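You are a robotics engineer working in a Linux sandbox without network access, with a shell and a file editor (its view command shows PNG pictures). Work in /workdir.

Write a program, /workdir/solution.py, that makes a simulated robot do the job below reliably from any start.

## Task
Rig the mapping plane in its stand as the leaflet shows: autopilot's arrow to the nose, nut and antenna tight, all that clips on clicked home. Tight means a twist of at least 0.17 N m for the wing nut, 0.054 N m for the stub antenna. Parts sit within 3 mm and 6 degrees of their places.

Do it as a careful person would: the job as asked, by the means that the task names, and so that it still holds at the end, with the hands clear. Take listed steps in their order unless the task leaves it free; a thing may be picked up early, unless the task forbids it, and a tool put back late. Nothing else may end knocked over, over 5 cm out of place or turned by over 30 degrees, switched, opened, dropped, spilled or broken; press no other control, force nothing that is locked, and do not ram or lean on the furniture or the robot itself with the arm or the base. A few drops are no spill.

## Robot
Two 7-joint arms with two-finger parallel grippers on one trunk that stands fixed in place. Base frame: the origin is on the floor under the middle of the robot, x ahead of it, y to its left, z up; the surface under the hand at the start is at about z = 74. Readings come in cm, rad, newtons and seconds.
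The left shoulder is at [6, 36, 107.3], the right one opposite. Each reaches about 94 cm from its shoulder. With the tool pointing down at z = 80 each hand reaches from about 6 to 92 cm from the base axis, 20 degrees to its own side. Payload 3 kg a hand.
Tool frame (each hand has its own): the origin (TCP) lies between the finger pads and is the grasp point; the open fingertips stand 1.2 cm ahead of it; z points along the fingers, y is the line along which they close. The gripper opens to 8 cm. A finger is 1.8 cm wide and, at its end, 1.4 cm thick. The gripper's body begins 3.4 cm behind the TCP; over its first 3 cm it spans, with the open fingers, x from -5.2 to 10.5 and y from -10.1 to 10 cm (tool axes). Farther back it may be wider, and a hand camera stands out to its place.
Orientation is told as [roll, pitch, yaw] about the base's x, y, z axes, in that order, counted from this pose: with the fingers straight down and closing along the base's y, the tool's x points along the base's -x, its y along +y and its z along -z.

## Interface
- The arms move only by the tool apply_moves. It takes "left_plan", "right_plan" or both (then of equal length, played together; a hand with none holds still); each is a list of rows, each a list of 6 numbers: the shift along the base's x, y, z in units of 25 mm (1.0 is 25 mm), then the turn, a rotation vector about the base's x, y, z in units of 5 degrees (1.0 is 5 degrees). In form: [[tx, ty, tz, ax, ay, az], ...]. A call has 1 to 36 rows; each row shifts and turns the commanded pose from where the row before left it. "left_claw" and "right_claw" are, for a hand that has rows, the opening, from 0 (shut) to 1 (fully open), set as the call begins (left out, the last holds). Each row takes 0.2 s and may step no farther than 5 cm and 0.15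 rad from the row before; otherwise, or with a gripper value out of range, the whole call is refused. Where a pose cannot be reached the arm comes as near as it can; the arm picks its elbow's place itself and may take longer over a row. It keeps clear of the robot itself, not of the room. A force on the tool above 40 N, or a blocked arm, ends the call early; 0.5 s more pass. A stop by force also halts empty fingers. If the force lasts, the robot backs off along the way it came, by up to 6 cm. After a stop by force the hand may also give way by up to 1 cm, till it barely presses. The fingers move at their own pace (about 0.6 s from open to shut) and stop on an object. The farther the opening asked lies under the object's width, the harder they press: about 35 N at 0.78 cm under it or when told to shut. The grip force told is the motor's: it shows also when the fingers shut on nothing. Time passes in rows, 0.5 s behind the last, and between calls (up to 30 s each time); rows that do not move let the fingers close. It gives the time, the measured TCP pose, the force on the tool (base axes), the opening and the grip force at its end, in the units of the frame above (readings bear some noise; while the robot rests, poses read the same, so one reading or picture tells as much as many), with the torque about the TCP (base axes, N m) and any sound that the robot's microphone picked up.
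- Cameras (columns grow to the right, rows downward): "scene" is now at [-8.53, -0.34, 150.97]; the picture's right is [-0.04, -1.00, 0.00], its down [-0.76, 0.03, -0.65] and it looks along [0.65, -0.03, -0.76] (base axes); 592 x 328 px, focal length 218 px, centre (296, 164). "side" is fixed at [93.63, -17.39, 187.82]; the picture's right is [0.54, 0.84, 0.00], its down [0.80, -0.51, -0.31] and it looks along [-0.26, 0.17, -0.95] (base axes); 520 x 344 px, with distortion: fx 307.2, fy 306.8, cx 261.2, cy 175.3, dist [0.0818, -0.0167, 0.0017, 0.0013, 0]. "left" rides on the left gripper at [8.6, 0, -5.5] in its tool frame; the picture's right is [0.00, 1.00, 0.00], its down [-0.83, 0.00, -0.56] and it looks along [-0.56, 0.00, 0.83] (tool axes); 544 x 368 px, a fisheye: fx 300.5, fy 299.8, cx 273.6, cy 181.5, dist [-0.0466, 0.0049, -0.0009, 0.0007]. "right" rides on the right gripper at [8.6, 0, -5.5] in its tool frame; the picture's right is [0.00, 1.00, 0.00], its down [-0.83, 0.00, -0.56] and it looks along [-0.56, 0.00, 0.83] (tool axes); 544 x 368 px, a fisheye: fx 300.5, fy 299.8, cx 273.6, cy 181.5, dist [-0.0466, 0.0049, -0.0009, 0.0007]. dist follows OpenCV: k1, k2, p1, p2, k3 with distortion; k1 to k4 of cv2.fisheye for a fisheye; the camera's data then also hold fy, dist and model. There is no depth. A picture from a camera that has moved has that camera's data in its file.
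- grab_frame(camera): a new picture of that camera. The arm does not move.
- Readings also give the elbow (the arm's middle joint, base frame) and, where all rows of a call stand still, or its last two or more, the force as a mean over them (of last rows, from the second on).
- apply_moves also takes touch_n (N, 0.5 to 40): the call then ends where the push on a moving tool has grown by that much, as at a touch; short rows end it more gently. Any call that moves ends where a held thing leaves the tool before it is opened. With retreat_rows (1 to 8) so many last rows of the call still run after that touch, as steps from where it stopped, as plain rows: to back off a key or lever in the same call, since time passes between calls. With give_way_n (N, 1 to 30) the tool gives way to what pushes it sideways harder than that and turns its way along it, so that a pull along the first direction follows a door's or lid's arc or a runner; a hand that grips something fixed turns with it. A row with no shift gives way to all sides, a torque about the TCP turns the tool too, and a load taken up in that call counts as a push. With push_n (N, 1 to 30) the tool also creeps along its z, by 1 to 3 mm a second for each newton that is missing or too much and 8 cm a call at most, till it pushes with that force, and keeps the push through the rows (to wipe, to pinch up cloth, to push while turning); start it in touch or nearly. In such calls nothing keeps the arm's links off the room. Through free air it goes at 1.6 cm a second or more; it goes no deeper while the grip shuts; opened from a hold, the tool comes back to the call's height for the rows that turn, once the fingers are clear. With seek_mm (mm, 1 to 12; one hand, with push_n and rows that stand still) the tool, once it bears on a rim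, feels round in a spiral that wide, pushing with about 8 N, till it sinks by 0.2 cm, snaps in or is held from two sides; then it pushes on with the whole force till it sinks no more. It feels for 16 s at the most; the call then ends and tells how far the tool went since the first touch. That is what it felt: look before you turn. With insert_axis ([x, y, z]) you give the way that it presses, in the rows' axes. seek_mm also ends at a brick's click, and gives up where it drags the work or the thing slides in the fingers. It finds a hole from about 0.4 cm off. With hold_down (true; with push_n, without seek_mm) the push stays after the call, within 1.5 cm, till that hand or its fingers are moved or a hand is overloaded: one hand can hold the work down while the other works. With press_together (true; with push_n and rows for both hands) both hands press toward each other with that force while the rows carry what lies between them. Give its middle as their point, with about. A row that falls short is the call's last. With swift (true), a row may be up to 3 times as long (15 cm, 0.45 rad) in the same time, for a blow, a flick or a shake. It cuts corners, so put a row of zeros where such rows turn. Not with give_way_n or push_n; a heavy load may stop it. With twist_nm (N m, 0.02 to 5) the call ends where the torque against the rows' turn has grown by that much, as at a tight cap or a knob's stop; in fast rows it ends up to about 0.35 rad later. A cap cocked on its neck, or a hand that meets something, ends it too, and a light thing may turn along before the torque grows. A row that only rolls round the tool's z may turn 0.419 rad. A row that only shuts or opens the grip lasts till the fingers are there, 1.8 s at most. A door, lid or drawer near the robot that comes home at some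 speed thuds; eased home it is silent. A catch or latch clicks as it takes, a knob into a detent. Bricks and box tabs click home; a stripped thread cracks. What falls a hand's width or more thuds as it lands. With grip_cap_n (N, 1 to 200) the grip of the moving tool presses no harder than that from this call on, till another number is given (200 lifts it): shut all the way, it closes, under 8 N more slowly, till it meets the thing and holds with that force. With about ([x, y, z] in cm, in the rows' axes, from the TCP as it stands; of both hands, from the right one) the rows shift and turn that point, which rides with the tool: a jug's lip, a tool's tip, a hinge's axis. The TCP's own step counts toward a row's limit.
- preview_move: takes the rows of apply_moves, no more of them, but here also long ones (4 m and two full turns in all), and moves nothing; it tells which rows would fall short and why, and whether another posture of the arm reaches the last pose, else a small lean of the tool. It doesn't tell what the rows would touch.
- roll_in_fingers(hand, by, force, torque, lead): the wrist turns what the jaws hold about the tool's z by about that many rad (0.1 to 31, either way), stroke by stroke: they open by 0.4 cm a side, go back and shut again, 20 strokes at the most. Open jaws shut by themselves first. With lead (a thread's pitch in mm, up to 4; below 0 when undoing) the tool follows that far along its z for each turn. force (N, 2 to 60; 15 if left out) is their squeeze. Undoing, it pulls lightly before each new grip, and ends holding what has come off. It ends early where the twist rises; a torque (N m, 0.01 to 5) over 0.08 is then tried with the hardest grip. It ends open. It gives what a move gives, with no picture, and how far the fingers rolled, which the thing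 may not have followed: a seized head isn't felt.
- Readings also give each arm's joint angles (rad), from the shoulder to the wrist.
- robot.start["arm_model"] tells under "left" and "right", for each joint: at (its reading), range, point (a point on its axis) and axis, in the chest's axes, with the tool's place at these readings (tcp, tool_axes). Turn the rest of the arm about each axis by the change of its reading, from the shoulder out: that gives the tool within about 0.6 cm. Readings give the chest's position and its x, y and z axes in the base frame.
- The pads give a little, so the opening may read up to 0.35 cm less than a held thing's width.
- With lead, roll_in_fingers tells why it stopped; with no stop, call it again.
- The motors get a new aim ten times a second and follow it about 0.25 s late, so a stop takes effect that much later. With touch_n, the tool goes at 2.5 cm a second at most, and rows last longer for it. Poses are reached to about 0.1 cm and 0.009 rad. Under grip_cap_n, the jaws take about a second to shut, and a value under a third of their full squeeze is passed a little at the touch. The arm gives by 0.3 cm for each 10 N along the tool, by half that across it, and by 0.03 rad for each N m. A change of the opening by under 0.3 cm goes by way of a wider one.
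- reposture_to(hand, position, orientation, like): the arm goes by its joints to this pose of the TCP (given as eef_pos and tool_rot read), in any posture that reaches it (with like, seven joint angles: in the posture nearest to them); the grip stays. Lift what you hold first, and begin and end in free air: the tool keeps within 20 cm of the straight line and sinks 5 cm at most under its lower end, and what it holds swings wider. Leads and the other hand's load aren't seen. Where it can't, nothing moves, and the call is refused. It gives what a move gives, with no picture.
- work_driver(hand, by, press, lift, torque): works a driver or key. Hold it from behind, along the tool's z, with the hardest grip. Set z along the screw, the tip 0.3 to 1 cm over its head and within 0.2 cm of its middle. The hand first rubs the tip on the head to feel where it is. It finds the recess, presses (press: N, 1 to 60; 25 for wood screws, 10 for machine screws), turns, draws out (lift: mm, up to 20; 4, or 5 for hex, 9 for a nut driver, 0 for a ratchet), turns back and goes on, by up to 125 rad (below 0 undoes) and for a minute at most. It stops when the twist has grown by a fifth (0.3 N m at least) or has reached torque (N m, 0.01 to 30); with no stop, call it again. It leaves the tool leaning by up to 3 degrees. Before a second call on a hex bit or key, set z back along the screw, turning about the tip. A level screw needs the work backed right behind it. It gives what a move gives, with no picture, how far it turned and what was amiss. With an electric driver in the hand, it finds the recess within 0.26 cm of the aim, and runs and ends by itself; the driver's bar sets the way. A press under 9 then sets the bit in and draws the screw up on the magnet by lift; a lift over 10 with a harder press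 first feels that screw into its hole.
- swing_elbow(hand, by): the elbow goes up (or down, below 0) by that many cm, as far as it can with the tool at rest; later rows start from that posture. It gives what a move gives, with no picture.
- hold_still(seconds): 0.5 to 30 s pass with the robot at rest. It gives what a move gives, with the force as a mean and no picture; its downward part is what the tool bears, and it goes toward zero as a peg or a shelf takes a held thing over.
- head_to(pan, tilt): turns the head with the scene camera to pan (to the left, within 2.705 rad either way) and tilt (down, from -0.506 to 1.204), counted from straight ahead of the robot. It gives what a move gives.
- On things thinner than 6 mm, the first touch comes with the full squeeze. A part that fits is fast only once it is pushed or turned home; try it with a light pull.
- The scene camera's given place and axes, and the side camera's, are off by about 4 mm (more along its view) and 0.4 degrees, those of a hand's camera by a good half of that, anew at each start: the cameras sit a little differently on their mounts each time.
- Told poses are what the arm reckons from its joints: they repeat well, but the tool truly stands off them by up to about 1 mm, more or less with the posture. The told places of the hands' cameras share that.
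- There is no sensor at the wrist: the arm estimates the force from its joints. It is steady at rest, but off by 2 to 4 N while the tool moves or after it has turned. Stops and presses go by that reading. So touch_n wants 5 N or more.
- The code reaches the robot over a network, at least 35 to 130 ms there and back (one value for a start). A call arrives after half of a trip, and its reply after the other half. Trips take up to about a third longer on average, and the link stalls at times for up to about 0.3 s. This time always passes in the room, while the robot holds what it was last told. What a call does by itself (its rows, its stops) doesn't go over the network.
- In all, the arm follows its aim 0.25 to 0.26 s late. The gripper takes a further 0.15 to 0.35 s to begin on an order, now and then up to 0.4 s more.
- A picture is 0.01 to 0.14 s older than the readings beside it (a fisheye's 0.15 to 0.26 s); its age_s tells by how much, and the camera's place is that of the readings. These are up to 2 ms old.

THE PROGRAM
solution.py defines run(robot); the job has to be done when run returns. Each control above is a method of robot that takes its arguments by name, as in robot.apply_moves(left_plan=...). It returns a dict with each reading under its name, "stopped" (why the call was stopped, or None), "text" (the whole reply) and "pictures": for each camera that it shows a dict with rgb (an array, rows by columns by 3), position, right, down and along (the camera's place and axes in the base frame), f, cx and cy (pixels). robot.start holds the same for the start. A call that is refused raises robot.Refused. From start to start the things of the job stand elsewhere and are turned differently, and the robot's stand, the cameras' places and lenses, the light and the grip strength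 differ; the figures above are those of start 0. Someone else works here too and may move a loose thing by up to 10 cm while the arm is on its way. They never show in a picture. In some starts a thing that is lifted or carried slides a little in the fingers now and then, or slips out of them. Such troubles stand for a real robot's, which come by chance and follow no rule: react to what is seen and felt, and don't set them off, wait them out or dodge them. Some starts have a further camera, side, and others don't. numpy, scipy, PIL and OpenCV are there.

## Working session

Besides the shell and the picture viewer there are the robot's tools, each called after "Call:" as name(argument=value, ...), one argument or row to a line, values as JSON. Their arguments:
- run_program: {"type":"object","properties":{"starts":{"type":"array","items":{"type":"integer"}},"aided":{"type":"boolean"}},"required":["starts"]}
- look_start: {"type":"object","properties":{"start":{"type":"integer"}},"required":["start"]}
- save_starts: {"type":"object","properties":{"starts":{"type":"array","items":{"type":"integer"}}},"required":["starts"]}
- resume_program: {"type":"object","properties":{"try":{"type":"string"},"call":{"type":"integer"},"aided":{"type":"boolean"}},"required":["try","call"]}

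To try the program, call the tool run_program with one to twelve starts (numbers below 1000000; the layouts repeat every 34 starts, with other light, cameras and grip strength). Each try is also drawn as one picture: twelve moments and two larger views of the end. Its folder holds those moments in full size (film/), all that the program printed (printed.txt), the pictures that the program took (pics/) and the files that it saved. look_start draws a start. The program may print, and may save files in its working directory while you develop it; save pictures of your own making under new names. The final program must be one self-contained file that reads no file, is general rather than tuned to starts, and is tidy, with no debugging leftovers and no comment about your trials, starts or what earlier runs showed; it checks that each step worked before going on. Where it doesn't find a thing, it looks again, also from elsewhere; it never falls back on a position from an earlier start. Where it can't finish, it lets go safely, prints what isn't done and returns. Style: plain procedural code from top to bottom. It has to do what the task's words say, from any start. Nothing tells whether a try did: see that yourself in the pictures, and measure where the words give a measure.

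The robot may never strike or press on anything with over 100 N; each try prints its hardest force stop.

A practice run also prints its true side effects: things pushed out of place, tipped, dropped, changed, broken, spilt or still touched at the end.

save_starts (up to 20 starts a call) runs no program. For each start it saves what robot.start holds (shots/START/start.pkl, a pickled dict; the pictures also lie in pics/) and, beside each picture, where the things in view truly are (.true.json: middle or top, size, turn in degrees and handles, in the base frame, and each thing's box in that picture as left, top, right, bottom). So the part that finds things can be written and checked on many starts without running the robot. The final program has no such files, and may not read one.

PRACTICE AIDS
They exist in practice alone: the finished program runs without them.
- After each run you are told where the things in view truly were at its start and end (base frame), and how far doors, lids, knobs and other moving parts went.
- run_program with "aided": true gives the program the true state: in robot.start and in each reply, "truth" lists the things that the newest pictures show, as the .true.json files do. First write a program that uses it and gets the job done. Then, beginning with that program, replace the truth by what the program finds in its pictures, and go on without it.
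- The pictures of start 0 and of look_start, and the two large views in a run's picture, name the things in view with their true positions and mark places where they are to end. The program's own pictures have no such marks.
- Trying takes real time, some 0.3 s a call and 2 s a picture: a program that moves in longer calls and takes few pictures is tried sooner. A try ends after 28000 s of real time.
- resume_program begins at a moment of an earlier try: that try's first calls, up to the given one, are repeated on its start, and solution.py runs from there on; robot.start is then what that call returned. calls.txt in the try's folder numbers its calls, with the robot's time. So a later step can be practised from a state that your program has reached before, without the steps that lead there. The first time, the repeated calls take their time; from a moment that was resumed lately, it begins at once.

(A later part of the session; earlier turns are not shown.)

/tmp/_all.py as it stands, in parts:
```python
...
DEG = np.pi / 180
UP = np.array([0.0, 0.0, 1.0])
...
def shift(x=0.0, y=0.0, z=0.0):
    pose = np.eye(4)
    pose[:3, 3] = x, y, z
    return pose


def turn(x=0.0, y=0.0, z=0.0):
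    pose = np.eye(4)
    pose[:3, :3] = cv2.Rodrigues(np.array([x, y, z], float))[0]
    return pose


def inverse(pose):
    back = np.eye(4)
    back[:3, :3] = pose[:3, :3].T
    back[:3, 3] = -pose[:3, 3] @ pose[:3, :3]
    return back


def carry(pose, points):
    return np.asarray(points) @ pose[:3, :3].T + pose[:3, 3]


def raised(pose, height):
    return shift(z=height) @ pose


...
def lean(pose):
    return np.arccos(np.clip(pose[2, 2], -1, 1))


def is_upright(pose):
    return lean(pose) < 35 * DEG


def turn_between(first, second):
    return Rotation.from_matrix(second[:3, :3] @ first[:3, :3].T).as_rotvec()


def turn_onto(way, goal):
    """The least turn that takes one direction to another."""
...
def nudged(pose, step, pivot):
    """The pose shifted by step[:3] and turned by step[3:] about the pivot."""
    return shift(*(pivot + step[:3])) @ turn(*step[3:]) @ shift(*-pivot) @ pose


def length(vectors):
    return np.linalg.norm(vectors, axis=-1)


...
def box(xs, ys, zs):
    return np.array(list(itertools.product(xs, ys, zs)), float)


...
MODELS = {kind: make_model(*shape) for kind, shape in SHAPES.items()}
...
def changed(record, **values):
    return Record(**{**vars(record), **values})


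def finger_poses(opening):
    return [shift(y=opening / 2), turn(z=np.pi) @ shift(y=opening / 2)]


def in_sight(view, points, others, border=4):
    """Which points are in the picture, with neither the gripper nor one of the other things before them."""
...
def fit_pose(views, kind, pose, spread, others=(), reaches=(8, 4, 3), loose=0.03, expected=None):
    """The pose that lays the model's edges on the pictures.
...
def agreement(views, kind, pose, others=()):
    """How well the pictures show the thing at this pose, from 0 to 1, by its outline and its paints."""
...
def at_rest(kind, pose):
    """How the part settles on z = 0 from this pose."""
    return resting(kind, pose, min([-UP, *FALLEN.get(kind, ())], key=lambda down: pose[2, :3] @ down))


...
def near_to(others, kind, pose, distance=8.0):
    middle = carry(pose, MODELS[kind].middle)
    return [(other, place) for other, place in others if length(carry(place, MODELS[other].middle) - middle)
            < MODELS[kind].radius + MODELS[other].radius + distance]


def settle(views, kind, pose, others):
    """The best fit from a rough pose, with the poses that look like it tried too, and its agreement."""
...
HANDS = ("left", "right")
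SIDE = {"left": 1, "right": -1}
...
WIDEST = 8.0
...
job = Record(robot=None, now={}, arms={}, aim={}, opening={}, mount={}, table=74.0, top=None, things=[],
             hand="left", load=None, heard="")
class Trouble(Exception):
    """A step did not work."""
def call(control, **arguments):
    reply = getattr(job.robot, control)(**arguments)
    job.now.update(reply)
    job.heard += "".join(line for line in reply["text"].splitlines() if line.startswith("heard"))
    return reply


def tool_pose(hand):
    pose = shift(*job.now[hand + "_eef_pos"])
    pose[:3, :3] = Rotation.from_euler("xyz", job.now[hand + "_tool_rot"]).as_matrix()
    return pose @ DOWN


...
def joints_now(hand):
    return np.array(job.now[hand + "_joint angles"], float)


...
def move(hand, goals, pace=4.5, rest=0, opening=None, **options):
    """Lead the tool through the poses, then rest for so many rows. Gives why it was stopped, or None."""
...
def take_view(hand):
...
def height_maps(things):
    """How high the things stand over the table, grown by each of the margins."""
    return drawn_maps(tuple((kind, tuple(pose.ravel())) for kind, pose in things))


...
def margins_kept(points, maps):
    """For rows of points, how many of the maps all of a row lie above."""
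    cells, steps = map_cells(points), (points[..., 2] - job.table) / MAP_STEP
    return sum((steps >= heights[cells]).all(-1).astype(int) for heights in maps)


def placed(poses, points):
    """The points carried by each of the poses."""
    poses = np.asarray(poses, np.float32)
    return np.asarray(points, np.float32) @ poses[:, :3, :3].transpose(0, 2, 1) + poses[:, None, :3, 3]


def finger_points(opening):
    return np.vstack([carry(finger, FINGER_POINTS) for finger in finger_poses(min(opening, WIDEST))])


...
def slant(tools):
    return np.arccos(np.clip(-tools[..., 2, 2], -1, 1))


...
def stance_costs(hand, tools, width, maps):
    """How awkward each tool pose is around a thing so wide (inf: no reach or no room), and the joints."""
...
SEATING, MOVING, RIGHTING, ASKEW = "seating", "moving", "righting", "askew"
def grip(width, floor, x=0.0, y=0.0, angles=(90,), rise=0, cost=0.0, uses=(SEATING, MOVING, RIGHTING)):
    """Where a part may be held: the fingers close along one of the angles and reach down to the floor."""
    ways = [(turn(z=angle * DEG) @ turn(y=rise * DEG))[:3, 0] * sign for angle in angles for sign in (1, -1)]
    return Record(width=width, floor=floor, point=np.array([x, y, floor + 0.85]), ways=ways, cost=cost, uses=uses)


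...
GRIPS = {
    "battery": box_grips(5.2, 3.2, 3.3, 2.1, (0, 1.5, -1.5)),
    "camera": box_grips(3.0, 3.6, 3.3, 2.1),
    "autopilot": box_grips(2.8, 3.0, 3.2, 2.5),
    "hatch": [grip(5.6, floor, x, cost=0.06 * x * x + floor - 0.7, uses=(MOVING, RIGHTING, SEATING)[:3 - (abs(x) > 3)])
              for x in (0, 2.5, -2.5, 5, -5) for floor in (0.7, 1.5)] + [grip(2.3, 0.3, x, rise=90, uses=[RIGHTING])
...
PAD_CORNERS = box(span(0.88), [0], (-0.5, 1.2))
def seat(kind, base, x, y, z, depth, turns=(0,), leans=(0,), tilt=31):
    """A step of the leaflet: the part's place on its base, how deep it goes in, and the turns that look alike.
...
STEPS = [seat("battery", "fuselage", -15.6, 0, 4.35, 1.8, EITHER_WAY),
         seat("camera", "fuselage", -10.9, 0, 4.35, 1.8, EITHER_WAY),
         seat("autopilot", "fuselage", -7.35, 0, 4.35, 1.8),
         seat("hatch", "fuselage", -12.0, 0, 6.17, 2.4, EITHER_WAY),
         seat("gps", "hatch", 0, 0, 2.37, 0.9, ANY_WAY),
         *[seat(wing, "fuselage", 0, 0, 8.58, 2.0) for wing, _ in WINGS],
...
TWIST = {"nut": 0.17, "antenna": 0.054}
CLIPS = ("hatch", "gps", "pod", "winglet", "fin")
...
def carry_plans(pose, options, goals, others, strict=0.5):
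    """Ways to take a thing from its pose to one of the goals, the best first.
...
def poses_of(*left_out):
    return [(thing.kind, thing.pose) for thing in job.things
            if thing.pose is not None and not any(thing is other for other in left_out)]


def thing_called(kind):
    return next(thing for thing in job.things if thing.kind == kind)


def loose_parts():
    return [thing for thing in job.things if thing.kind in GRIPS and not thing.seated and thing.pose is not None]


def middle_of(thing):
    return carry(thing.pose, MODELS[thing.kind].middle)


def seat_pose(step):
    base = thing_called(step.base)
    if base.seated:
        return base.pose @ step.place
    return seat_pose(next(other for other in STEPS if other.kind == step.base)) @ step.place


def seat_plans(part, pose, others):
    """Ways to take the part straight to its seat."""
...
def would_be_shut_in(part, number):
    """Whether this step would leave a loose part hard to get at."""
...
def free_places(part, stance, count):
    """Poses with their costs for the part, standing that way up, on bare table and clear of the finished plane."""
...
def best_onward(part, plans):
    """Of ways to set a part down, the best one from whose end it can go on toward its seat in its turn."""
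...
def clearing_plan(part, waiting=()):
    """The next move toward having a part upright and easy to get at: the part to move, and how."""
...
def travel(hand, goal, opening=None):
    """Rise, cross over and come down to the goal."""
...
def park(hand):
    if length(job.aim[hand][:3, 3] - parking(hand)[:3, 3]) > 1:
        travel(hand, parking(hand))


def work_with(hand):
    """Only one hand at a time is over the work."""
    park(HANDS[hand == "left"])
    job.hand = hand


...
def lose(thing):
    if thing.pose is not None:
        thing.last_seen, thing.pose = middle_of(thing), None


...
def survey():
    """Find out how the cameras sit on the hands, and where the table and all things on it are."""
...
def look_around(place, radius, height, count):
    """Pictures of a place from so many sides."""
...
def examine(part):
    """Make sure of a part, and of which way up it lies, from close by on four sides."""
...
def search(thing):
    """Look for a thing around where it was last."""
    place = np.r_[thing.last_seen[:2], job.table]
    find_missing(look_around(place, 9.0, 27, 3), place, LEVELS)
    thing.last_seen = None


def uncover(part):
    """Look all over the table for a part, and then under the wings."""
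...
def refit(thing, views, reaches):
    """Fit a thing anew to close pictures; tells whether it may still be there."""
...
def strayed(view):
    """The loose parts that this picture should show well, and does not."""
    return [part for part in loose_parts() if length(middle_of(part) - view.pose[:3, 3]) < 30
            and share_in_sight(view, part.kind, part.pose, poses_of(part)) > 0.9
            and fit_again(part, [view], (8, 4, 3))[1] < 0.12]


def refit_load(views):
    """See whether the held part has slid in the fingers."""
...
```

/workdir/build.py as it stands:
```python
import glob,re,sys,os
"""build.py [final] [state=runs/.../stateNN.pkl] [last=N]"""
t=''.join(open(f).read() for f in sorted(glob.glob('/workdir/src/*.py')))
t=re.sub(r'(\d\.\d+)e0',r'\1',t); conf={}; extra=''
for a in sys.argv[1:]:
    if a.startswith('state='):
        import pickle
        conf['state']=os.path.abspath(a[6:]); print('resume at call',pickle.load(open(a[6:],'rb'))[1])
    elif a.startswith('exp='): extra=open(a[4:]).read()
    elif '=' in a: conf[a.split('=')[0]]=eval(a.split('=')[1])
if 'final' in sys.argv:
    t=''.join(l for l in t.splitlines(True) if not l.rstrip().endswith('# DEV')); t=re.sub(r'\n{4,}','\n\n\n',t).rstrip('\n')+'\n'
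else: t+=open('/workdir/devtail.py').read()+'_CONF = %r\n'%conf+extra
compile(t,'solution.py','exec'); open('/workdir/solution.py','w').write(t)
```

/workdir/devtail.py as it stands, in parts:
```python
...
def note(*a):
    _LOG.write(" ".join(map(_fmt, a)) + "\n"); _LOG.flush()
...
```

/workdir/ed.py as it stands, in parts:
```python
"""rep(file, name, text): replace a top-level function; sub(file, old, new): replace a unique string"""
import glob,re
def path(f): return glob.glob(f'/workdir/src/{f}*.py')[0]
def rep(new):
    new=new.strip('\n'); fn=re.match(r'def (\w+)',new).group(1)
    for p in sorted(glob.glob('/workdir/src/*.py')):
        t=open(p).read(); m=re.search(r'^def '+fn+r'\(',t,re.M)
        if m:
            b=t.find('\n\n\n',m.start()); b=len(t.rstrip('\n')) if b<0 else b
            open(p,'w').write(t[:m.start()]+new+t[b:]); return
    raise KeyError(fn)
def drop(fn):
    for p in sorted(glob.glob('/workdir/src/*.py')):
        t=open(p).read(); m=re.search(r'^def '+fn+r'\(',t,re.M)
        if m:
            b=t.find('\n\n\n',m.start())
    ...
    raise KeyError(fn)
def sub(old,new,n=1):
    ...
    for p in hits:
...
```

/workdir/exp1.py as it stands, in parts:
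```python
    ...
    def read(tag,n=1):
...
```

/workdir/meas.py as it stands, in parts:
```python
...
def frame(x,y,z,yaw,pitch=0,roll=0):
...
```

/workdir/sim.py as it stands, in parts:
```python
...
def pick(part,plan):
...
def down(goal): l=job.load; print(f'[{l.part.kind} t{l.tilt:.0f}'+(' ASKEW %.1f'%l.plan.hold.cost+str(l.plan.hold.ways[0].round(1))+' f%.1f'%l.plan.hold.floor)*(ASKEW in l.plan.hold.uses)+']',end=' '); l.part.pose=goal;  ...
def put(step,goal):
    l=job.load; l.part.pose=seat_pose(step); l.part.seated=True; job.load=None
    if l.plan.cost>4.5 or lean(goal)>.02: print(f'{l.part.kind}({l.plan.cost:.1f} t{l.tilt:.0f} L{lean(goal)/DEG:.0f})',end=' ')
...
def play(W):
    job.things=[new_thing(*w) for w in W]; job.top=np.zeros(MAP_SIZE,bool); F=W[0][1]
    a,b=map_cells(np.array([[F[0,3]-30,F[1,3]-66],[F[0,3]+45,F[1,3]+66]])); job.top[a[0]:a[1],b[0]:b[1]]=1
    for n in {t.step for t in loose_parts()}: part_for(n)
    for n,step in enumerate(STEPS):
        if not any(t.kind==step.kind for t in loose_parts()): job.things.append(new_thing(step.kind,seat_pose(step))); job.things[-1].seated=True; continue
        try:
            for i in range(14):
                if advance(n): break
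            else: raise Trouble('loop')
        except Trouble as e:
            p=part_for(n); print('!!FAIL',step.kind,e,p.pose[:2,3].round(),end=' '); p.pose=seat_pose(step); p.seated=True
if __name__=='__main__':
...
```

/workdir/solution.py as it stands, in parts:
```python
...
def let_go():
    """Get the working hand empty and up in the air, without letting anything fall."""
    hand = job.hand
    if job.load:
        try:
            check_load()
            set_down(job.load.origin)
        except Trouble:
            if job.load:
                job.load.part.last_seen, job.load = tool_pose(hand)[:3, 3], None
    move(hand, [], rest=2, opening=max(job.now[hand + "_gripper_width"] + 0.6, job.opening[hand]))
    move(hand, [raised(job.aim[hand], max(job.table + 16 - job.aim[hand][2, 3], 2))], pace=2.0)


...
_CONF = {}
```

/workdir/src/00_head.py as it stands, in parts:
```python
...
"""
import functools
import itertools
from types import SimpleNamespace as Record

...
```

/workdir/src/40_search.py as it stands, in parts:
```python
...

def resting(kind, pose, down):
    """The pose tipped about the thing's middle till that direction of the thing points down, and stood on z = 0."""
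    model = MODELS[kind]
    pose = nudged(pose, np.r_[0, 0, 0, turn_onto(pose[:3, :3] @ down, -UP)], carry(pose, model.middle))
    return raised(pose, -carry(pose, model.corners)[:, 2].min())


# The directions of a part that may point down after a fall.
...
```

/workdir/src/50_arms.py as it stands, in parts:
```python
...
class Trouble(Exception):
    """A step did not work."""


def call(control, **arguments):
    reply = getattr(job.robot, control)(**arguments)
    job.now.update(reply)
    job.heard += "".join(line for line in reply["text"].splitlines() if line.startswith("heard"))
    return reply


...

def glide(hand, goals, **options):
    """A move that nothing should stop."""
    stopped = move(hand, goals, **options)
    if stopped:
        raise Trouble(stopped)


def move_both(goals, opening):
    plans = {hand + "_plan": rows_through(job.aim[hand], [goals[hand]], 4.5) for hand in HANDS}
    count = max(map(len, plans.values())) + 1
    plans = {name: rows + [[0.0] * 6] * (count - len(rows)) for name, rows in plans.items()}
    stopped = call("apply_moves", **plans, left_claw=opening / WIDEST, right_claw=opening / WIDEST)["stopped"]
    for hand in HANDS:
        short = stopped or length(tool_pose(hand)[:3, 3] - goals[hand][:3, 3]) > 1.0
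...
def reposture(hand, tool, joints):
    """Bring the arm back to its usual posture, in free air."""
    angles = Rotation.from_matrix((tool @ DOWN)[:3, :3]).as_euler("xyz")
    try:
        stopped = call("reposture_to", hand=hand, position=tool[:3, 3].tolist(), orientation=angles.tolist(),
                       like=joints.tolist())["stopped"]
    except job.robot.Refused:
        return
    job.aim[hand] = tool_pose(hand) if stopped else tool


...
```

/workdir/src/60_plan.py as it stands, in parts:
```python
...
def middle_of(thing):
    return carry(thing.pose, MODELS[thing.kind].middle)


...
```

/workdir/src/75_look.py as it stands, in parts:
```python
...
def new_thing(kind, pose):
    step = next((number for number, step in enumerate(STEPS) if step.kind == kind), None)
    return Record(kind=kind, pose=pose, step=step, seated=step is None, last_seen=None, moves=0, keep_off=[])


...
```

```bash
cd /workdir && cat > src/80_handle.py <<'EOF'


# ---------------------------------------------------------------- handling

def approach(part, tool, opening, over):
    """Come down over a part in two stages, fitting it anew at each; tool is in the part's frame."""
    travel(job.hand, raised(part.pose @ tool, 12), opening)
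    views = [take_view(job.hand)]
    there = refit(part, views, (12, 6, 3))
    if there:
        glide(job.hand, [raised(part.pose @ tool, over + 4), raised(part.pose @ tool, over)], pace=2.1, rest=1)
        views.append(take_view(job.hand))
        there = refit(part, views, (8, 4, 3))
    gone = [part] * (not there) + [other for view in views for other in strayed(view) if not other.doubted]
    for other in gone:
        other.doubted = True
        lose(other)
    if gone:
        raise Trouble(f"the {gone[0].kind} is not where it was")


def roomy_opening(tool, width, others, spares):
    """The first opening, so much wider than the part, at which the fingers have the most room."""
    def leeway(spare):
        fingers = carry(tool, finger_points(width + spare))
        return (margins_kept(fingers, height_maps(others)[:2]) * (fingers[:, 2].min() > job.table + 0.05)
                + 0.5 * (spare == spares[-1]))

    return width + max(spares, key=leeway)


def take_hold(part, plan):
    hand, hold = plan.hand, plan.hold
    note("pick", part.kind, hand, "cost", plan.cost, hold.point, "w", hold.width, "ASKEW" * (ASKEW in hold.uses), "tilt", slant(part.pose @ plan.tool) / DEG, "to", plan.goal[:3, 3], "lean", lean(part.pose) / DEG, lean(plan.goal) / DEG)  # DEV
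    work_with(hand)
    top = carry(part.pose, MODELS[part.kind].corners)[:, 2].max()
    over = np.clip(top - carry(part.pose @ plan.tool, PAD_CORNERS)[:, 2].min() + 0.8, 2.5, 4.8)
    approach(part, plan.tool, roomy_opening(part.pose @ plan.tool, hold.width, poses_of(part), (2.0, 1.4, 0.9, 0.5)), over)
    tool = part.pose @ plan.tool
    move(hand, [tool], pace=0.45, touch_n=10)
    if length(tool_pose(hand)[:3, 3] - tool[:3, 3]) > 0.35:
        lose(part)
        raise Trouble(f"the fingers did not get around the {part.kind}")
    move(hand, [], rest=2, opening=0)
    tool, width = tool_pose(hand), job.now[hand + "_gripper_width"]
    held = inverse(tool) @ part.pose
    held = shift(y=-carry(held, hold.point)[1]) @ held
    lose(part)
    if not max((hold.width - 0.7) * (ASKEW not in hold.uses), 0.15) < width < hold.width + 0.35:
        raise Trouble(f"the fingers did not close on the {part.kind}")
    job.load = Record(part=part, hold=hold, held=held, width=width, origin=tool @ held)
    job.heard = ""


def pick_up(part, plan):
    take_hold(part, plan)
    if part.kind.endswith("wing"):
        for hidden in job.things:
            if hidden.pose is None and hidden.kind in GRIPS:
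                hidden.last_seen = part.last_seen
    glide(job.hand, [raised(job.aim[job.hand], 0.6), raised(job.aim[job.hand], 3)], pace=1.3)
    job.load.width = job.now[job.hand + "_gripper_width"]
    check_load()


def check_load():
    if job.now[job.hand + "_gripper_width"] < 0.15:
        raise Trouble(f"the {job.load.part.kind} slipped out")


def release(spares=(0.8,)):
    """Open the fingers and draw them up off the part."""
    hand = job.hand
    opening = roomy_opening(job.aim[hand], job.load.width, poses_of(), spares)
    job.load.part.pose, job.load = tool_pose(hand) @ job.load.held, None
    move(hand, [], rest=2, opening=opening, grip_cap_n=200)
    glide(hand, [raised(job.aim[hand], 1), raised(job.aim[hand], 7)], pace=2.1, rest=1)


def set_down(goal):
    """Stand the held part on the table. If the hand cannot level it, it rocks onto its foot in a light grip."""
    hand, part = job.hand, job.load.part
    unsure = ASKEW in job.load.hold.uses or not is_upright(job.load.origin)
    tool = goal @ inverse(job.load.held)
    travel(hand, raised(tool, 10))
    unsure |= not refit_load([take_view(hand)])
    pose, corners = tool @ job.load.held, MODELS[part.kind].corners
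    for share in (1, 0.5, 0):
        goal = nudged(pose, np.r_[0, 0, 0, share * turn_between(pose, at_rest(part.kind, pose))], tool[:3, 3])
        goal = raised(goal, job.table - carry(goal, corners)[:, 2].min())
        if stance_costs(hand, [raised(goal, 0.15) @ inverse(job.load.held)], job.load.width,
                        height_maps(poses_of()))[0][0] < np.inf:
            break
    tool, flat = goal @ inverse(job.load.held), raised(at_rest(part.kind, goal), job.table)
    note("set down", "share", share, "leaning", length(turn_between(goal, flat)) / DEG, "unsure", unsure)  # DEV
    glide(hand, [raised(tool, 4)], pace=2.1)
    if not move(hand, [raised(tool, 0.6)], pace=0.4, touch_n=8):
        move(hand, [raised(tool, -0.8)], pace=0.15, touch_n=6)
    check_load()
    if length(turn_between(goal, flat)) > 4 * DEG:
        move(hand, [], rest=2, opening=0, grip_cap_n=3)
        rocked = (flat @ inverse(job.load.held) - tool)[:3, 3]
        move(hand, [shift(*rocked) @ job.aim[hand]], pace=0.05, rest=1)
    release((2.4, 1.6, 0.8))
    part.pose = flat
    if not refit(part, [take_view(hand)], (12, 6, 3)):
        lose(part)
    elif unsure:
        examine(part)


def put_back():
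    """Set the held part down on bare table, or else where it came from."""
    load = job.load
    option = Record(hand=job.hand, hold=load.hold, tools=(load.origin @ inverse(load.held))[None], costs=np.zeros(1),
                    joints=joints_now(job.hand)[None])
    places = free_places(load.part, at_rest(load.part.kind, load.origin), 9)
    plan = best_onward(load.part, carry_plans(load.origin, [option], [(raised(goal, 0.2), cost) for goal, cost in places],
                                              poses_of()))
    set_down(plan.goal if plan else load.origin)


def let_go():
    """Get the working hand empty and up in the air, without letting anything fall."""
    hand = job.hand
    for _ in range(3):
        if job.load and job.now[hand + "_gripper_width"] >= 0.15:
            with contextlib.suppress(Trouble):
                put_back()
    if job.load:
        job.load.part.last_seen, job.load = tool_pose(hand)[:3, 3], None
    move(hand, [], rest=2, opening=max(job.now[hand + "_gripper_width"] + 0.6, job.opening[hand]), grip_cap_n=200)
    move(hand, [raised(job.aim[hand], max(job.table + 16 - job.aim[hand][2, 3], 2))], pace=2.0)


def slide(part, plan):
    note("slide", part.kind, plan.hand, plan.way, "tilt", slant(part.pose @ plan.tool) / DEG)  # DEV
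    work_with(plan.hand)
    approach(part, plan.tool, 0, 3.0)
    tool = part.pose @ plan.tool
    glide(plan.hand, [raised(tool, 0.6)], pace=1.0)
    move(plan.hand, [raised(tool, -0.5)], pace=0.12, touch_n=6)
    move(plan.hand, [shift(*plan.way) @ job.aim[plan.hand]], pace=0.35, push_n=7, insert_axis=[0, 0, -1])
    part.pose = shift(*(job.aim[plan.hand] - tool)[:2, 3]) @ part.pose
    glide(plan.hand, [raised(job.aim[plan.hand], 12)], pace=2.5)
    move(plan.hand, [], rest=2, opening=WIDEST)
    score, part.pose = settle([take_view(plan.hand)], part.kind, part.pose, poses_of(part))
    note("slid", score)  # DEV
    if score < 0.5:
        lose(part)


# ---------------------------------------------------------------- seating

def lookout(step, tool):
    """A pose high over the seat from which the camera sees much of the base, past the held part."""
    base, hand = thing_called(step.base), job.hand
    points = carry(base.pose, MODELS[base.kind].edge_points[::3])
    points = points[length(points - seat_pose(step)[:3, 3]) < 9]
    offsets = np.vstack([box((0, -5), (0, 5, -5, 10, -10), [0]) @ tool[:3, :3].T, (-3, 0, 0)])
    tools = [shift(x, y, step.depth + 7) @ tool for x, y, _ in offsets]
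    maps, model = height_maps(poses_of()), MODELS[step.kind]
    costs = stance_costs(hand, tools, job.load.width, maps)[0] + 0.06 * length(offsets)
    costs += 9 * (margins_kept(placed(tools, carry(job.load.held, model.skin[model.skin_picks])), maps[3:]) == 0)
    for k, pose in enumerate(tools):
        view = changed(job.last_view, tool=pose, pose=pose @ job.mount[hand], fingers=finger_poses(job.load.width),
                       load=[(step.kind, pose @ job.load.held)])
        costs[k] -= np.log(in_sight(view, points, near_to(poses_of(), step.kind, seat_pose(step))).sum() + 5)
    return tools[costs.argmin()]


def lower_in(step, goal):
    """Lower the held part toward the goal till it bears."""
    hand = job.hand
    tool, foot = goal @ inverse(job.load.held), job.load.held[:3, 3]
    above = raised(tool, step.depth + 0.55)
    glide(hand, [raised(above, 0.7), above], pace=0.6, rest=1)
    miss = np.r_[carry(above, foot) - carry(tool_pose(hand), foot), turn_between(tool_pose(hand), above)]
    note("miss", miss[:3], miss[3:] / DEG)  # DEV
    tool = nudged(tool, 0.7 * miss, carry(tool, foot))
    move(hand, [raised(tool, step.depth + 0.25)], pace=0.2)
    note("above", carry(tool_pose(hand), foot) - goal[:3, 3])  # DEV
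    move(hand, [raised(tool, (seat_pose(step) - goal)[2, 3] - 0.6)], pace=0.14, touch_n=6)
    check_load()
    note("touch", carry(tool_pose(hand), foot) - seat_pose(step)[:3, 3])  # DEV


def has_entered(step, goal):
    """Whether the held part has sunk far enough: home, onto its thread, or at a lean over both pins."""
    height = (tool_pose(job.hand) @ job.load.held - seat_pose(step))[2, 3]
    return "snap" in job.heard or height < (0.7 if step.kind in TWIST else min(0.25 + 9 * max(lean(goal) - 0.03, 0), 1.3))


def bring_in(step, goal):
    """Bring the held part over its seat, measure both, and lower it in."""
    hand, base = job.hand, thing_called(step.base)
    place = inverse(base.pose) @ goal
    travel(hand, lookout(step, goal @ inverse(job.load.held)))
    views = []

    def measure(reaches):
        views.append(take_view(hand))
        seen = refit_load(views)
        refit(base, views, reaches)
        held = job.load.held
        tool = base.pose @ place @ inverse(held)
        room = stance_costs(hand, [shift(-0.3, 0, 0.3) @ tool, tool], job.load.width, height_maps(poses_of()))[0].min() < np.inf
        if not seen or not room or step.kind in TWIST and max(length(held[:2, 3]), 4 * length(held[:2, 2])) > 0.25:
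            raise Trouble(f"the {step.kind} has slid in the fingers")
        return tool

    tool = measure((10, 5, 3))
    for offset in (0, 0, 0.15, -0.15):
        over = max(job.aim[hand][2, 3] - tool[2, 3] - 2, step.depth + 2.2)
        glide(hand, [raised(tool, over), raised(tool, step.depth + 2.2)], pace=2.1, rest=1)
        tool = measure((6, 4, 3))
        job.heard = ""
        lower_in(step, shift(offset) @ base.pose @ place)
        if not has_entered(step, goal):
            move(hand, [], rest=4, push_n=10, seek_mm=3, insert_axis=[0, 0, -1])
            check_load()
            note("seek", (tool_pose(hand) @ job.load.held - seat_pose(step))[:3, 3])  # DEV
        if has_entered(step, goal):
            return
        glide(hand, [raised(job.aim[hand], step.depth + 1)], pace=0.6)
        views.clear()
    raise Trouble(f"the {step.kind} does not go in")


def press_home(step):
    """Press the held part into its seat. A clip must be heard to click, or else hold against a light pull."""
    hand, start = job.hand, job.aim[job.hand]
    for depth in (0.65, 0.95):
        move(hand, [raised(start, -depth)], pace=0.15, rest=1)
        move(hand, [start])
        if step.kind not in CLIPS or "snap" in job.heard:
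            return
    if not move(hand, [raised(start, 0.9)], pace=0.1, touch_n=9):
        raise Trouble(f"the {step.kind} did not click home")
    move(hand, [raised(start, -0.65), start], pace=0.15)


def screw_down(step):
    """Run the held part down its thread, then turn on in a firm grip till the pads slip on it.

    It is tight when, after that, the twist asked for is there before it turns.
    """
    hand, start = job.hand, job.aim[job.hand]
    start = raised(start, seat_pose(step)[2, 3] + job.load.hold.floor + 1.25 - start[2, 3])
    snug = False
    for _ in range(9):
        reply = call("roll_in_fingers", hand=hand, by=31, force=22, torque=1.25 * TWIST[step.kind], lead=0.8)
        job.aim[hand] = tool_pose(hand)
        firm = "twist" in (reply["stopped"] or "")
        if firm and snug and abs(float(re.search(r"rolled: (\S+)", reply["text"])[1])) < 0.5:
            return
        snug = firm
        wrist = SIDE[hand] * (joints_now(hand)[6] - job.arms[hand].ranges[6].mean())
        square = start @ turn(z=turn_between(start, job.aim[hand]) @ start[:3, 2] + snug * np.clip(wrist - 0.6, -2, 0))
        glide(hand, [square], pace=0.2, rest=1)
        if snug:
            move(hand, [], rest=7, opening=0, grip_cap_n=30)
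            check_load()
            move(hand, [square @ turn(z=angle * DEG) for angle in range(5, 71, 5)])
            move(hand, [], rest=2, opening=job.load.width + 1.0, grip_cap_n=200)
    raise Trouble(f"the {step.kind} does not get tight")


def is_in_place(step, pose, slack=0.45):
    """Whether the part lies at its seat, as nearly as the pictures can tell."""
    model, home = MODELS[step.kind], seat_pose(step)
    angle = min(length(turn_between(home @ alike, pose)) for alike in step.turns) if len(step.turns) < 3 else lean(pose)
    return length(carry(pose, model.middle) - carry(home, model.middle)) < slack and angle < 8 * DEG


def sits_right(step, part):
    """Look at a part that was put in; when in doubt, look again from other sides."""
    base, hand = thing_called(step.base), job.hand
    alike = min(step.turns, key=lambda alike: length(turn_between(seat_pose(step) @ alike, part.pose)))
    views = [take_view(hand)]
    for spread in ([0.1, 0.1, 0.3, 0.05, 0.05, 0.05], [0.3, 0.3, 0.6, 0.12, 0.12, 0.1]):
        part.pose = seat_pose(step) @ alike
        refit(base, views, (6, 4, 3))
        part.pose = seat_pose(step) @ alike
        others = near_to(poses_of(part), part.kind, part.pose)
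        fits = [fit_pose(views, part.kind, raised(part.pose, up), spread, others, (10, 6, 3)) for up in (0, 0.8)]
        scores = [agreement(views, part.kind, fit, others) - handicap for fit, handicap in zip(fits, (0, 0.08))]
        seen = fits[np.argmax(scores)]
        note("sits", (inverse(part.pose) @ seen)[:3, 3], turn_between(part.pose, seen) / DEG, scores, job.heard)  # DEV
        if max(scores) > 0.35 and is_in_place(step, seen):
            return True
        if len(views) == 1:
            views += look_around(middle_of(part), 13.0, 17, 3)
    part.pose = seen
    if max(scores) < 0.35:
        lose(part)
    return False


def put_in(step, part, plan):
    """Take the part to its seat, make it fast and make sure of it."""
    if is_in_place(step, part.pose):
        take_hold(part, plan)
    else:
        pick_up(part, plan)
        bring_in(step, plan.goal)
    if step.kind in TWIST:
        try:
            screw_down(step)
        finally:
            release()
    else:
        if lean(plan.goal) < 5 * DEG:
            press_home(step)
        release()
    if not sits_right(step, part):
        raise Trouble(f"the {part.kind} does not sit right")
    part.seated = True
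EOF
cat > src/90_run.py <<'EOF'


# ---------------------------------------------------------------- the job

def move_aside(part):
    """Take one step toward having the part upright and easy to get at; tells whether there was one."""
    part.moves += 1
    part, plan = clearing_plan(part) or (part, None)
    if hasattr(plan, "way"):
        slide(part, plan)
    elif plan:
        pick_up(part, plan)
        set_down(plan.goal)
    return plan is not None


def part_for(number):
    """The part for this step; of two alike, the one farther left goes to the left wing."""
    alike = [thing for thing in job.things if thing.kind == STEPS[number].kind and not thing.seated]
    alike.sort(key=lambda thing: np.inf if thing.pose is None else -thing.pose[1, 3])
    for later, thing in enumerate(alike):
        thing.step = number + later
    return alike[0]


def advance(number):
    """Do the next thing that this step needs; tells whether its part is now seated."""
    for thing in job.things:
        if thing.pose is None and thing.last_seen is not None:
            search(thing)
    part = part_for(number)
    if part.pose is None:
        uncover(part)
        return False
    for other in loose_parts():
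        if other is not part and other.moves < 6 and would_be_shut_in(other, number) and move_aside(other):
            return False
    plans = seat_plans(part, part.pose, poses_of(part))
    if plans:
        put_in(STEPS[number], part, plans[0])
    elif not move_aside(part):
        lose(part)
        raise Trouble(f"there is no way to get at the {part.kind}")
    return part.seated


def rig(number):
    """Carry out one step of the leaflet, trying again where something goes wrong."""
    troubles = []
    for _ in range(30):
        try:
            if advance(number):
                return
        except Trouble as trouble:
            note("TROUBLE", trouble)  # DEV
            troubles.append(str(trouble))
            let_go()
            if len(troubles) > 9:
                break
    raise Hopeless(troubles[-1] if troubles else f"the {STEPS[number].kind} cannot be brought to its seat")


def begin(robot):
    job.robot, job.now = robot, dict(robot.start)
    chest = shift(*job.now["chest position"])
    chest[:3, :3] = np.transpose(job.now["chest axes"])
    for hand in HANDS:
        arm = {name: np.array(values, float) for name, values in job.now["arm_model"][hand].items()}
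        tool = shift(*arm["tcp"])
        tool[:3, :3] = Rotation.from_matrix(arm["tool_axes"].T).as_matrix()
        job.arms[hand] = Record(chest=chest, tool=tool, at=arm["at"], ranges=arm["range"], points=arm["point"],
                                axes=arm["axis"] / length(arm["axis"])[:, None])
        job.aim[hand], job.opening[hand] = tool_pose(hand), WIDEST
    survey()


def run(robot):
    done = 0
    try:
        begin(robot)
        for number in range(len(STEPS)):
            rig(number)
            done += 1
        print("The plane is rigged.")
    except (Trouble, Hopeless) as reason:
        print(f"Stopped: {reason}. Not done:", ", ".join(step.kind for step in STEPS[done:]))
    with contextlib.suppress(Trouble):
        park(job.hand)
EOF
cat > e7.py <<'EOF'
from ed import *
sub('import functools\nimport itertools\n','import contextlib\nimport functools\nimport itertools\nimport re\n')
sub('''    """A step did not work."""
''','''    """Something did not work, and may be tried again."""


class Hopeless(Exception):
    """The job cannot go on."""
''')
sub('''    reply = getattr(job.robot, control)(**arguments)
''','''    try:
        reply = getattr(job.robot, control)(**arguments)
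    except job.robot.Refused as refusal:
        raise Trouble(str(refusal)) from refusal
''')
sub('''    except job.robot.Refused:
        return''','''    except Trouble:
        return''')
rep('''
def glide(hand, goals, **options):
    """A move through free air that nothing should stop; if it ends off its goal, it is mended once."""
    stopped = move(hand, goals, **options)
    there = tool_pose(hand)
    if not stopped and max(length((there - goals[-1])[:3, 3]), 10 * length(turn_between(there, goals[-1]))) > 0.28:
        note("mended", (there - goals[-1])[:3, 3], turn_between(there, goals[-1]) / DEG)  # DEV
        move(hand, [], rest=1)
        job.aim[hand] = tool_pose(hand)
        stopped = move(hand, goals[-1:], pace=1.0, rest=1)
    if stopped:
        raise Trouble(stopped)
''')
rep('''
def resting(kind, pose, down):
    """The pose tipped about the thing's lowest corner till that direction of it points down, and stood on z = 0."""
    corners = carry(pose, MODELS[kind].corners)
    pose = nudged(pose, np.r_[0, 0, 0, turn_onto(pose[:3, :3] @ down, -UP)], corners[corners[:, 2].argmin()])
    return raised(pose, -carry(pose, MODELS[kind].corners)[:, 2].min())
''')
sub('''    return carry(thing.pose, MODELS[thing.kind].middle)''','''    return thing.last_seen if thing.pose is None else carry(thing.pose, MODELS[thing.kind].middle)''')
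sub('''    return Record(kind=kind, pose=pose, step=step, seated=step is None, last_seen=None, moves=0, keep_off=[])''',
'''    return Record(kind=kind, pose=pose, step=step, seated=step is None, last_seen=None, doubted=False, moves=0,
                  keep_off=[])''')
EOF
python e7.py
python - <<'EOF'
t=open('/workdir/sim.py').read()
t=t.replace("def put(step,goal):\n","def put(step,part,plan):\n    pick(part,plan); goal=plan.goal\n").replace("p.pose[:2,3].round()","middle_of(p).round()")
t=t.replace("F[0,3]-30,F[1,3]-66],[F[0,3]+45,F[1,3]+66","F[0,3]-25.5,F[1,3]-70],[F[0,3]+47,F[1,3]+70")
open('/workdir/sim.py','w').write(t)
EOF
(timeout 250 python sim.py 17 20 0 &  timeout 250 python sim.py 27 18; wait)
```

```text
17: [autopilot t8] [servo t31 ASKEW 1.2[0.2 1.  0.2] f1.1] [SLIDE nut 6 t32] [servo t0] [winglet t0] [SLIDE tailplane 7 t20] [tailplane t16] [fin t8] [nut t16] [pod t20] [winglet t0] tailplane(14.9 t41 L9) antenna(1.6 t0 L2) 37s
20: [SLIDE tailplane 9 t16] [winglet t0] [servo t8] [clamp t16] [nut t36] [servo t16] [pod t14] [winglet t0] tailplane(9.6 t24 L11) [antenna t24] 17s
27: [autopilot t24] [antenna t24] [SLIDE clamp 4 t27] [red wing t0] [SLIDE tailplane 9 t16] [pod t16] [clamp t30] [winglet t8] [servo t30] [winglet t8] [tailplane t0] tailplane(14.8 t41 L9) [fin t8] antenna(1.7 t0 L1) 55s
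0: [winglet t16] [antenna t8] [servo t24] [fin t8] [tailplane t16] tailplane(4.8 t24 L0) 9s
18: battery(5.1 t30 L0) [antenna t8] [clamp t8] [nut t8] [SLIDE tailplane 7 t20] [tailplane t16] [pod t16] [winglet t8] [servo t0] [fin t0] [servo t16] [pod t22] [winglet t8] tailplane(15.2 t30 L13) antenna(2.0 t0 L1) 16s
```

```bash
cd /workdir && cat > exp2.py <<'EOF'
_DROP={2:[0,1,2,3,4],3:[15,16,17],34:[5,9,11,13],59:[5,6,7,8],68:[0,1,2,15,16,17]}
_CONF['steps']=_DROP.get(_START,[15,16,17])
_wb=would_be_shut_in
def would_be_shut_in(part, number): return part.step in _CONF['steps'] and _wb(part,number)
if _START in (51,52,61):
    GRIPS['tailplane']=GRIPS['tailplane'][:3]; STEPS[15].leans=np.array([11,13,15,16,17])*DEG
_bring=bring_in; _done=set()
def bring_in(step,goal):
    if _START in _DROP and step.kind not in _done and not (_START==59 and step.kind=='green wing') and not (_START==68 and step.kind=='tailplane'):
        _done.add(step.kind); h=job.hand; a=job.aim[h]
        glide(h,[raised(a,8)])
        move(h,[raised(a,11)@turn(y=.2)@turn(x=.15)],opening=WIDEST,pace=1.0); move(h,[],rest=4,opening=0)
        raise Trouble('test drop')
    return _bring(step,goal)
EOF
python build.py exp=exp2.py
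```

```text
(no output)
```

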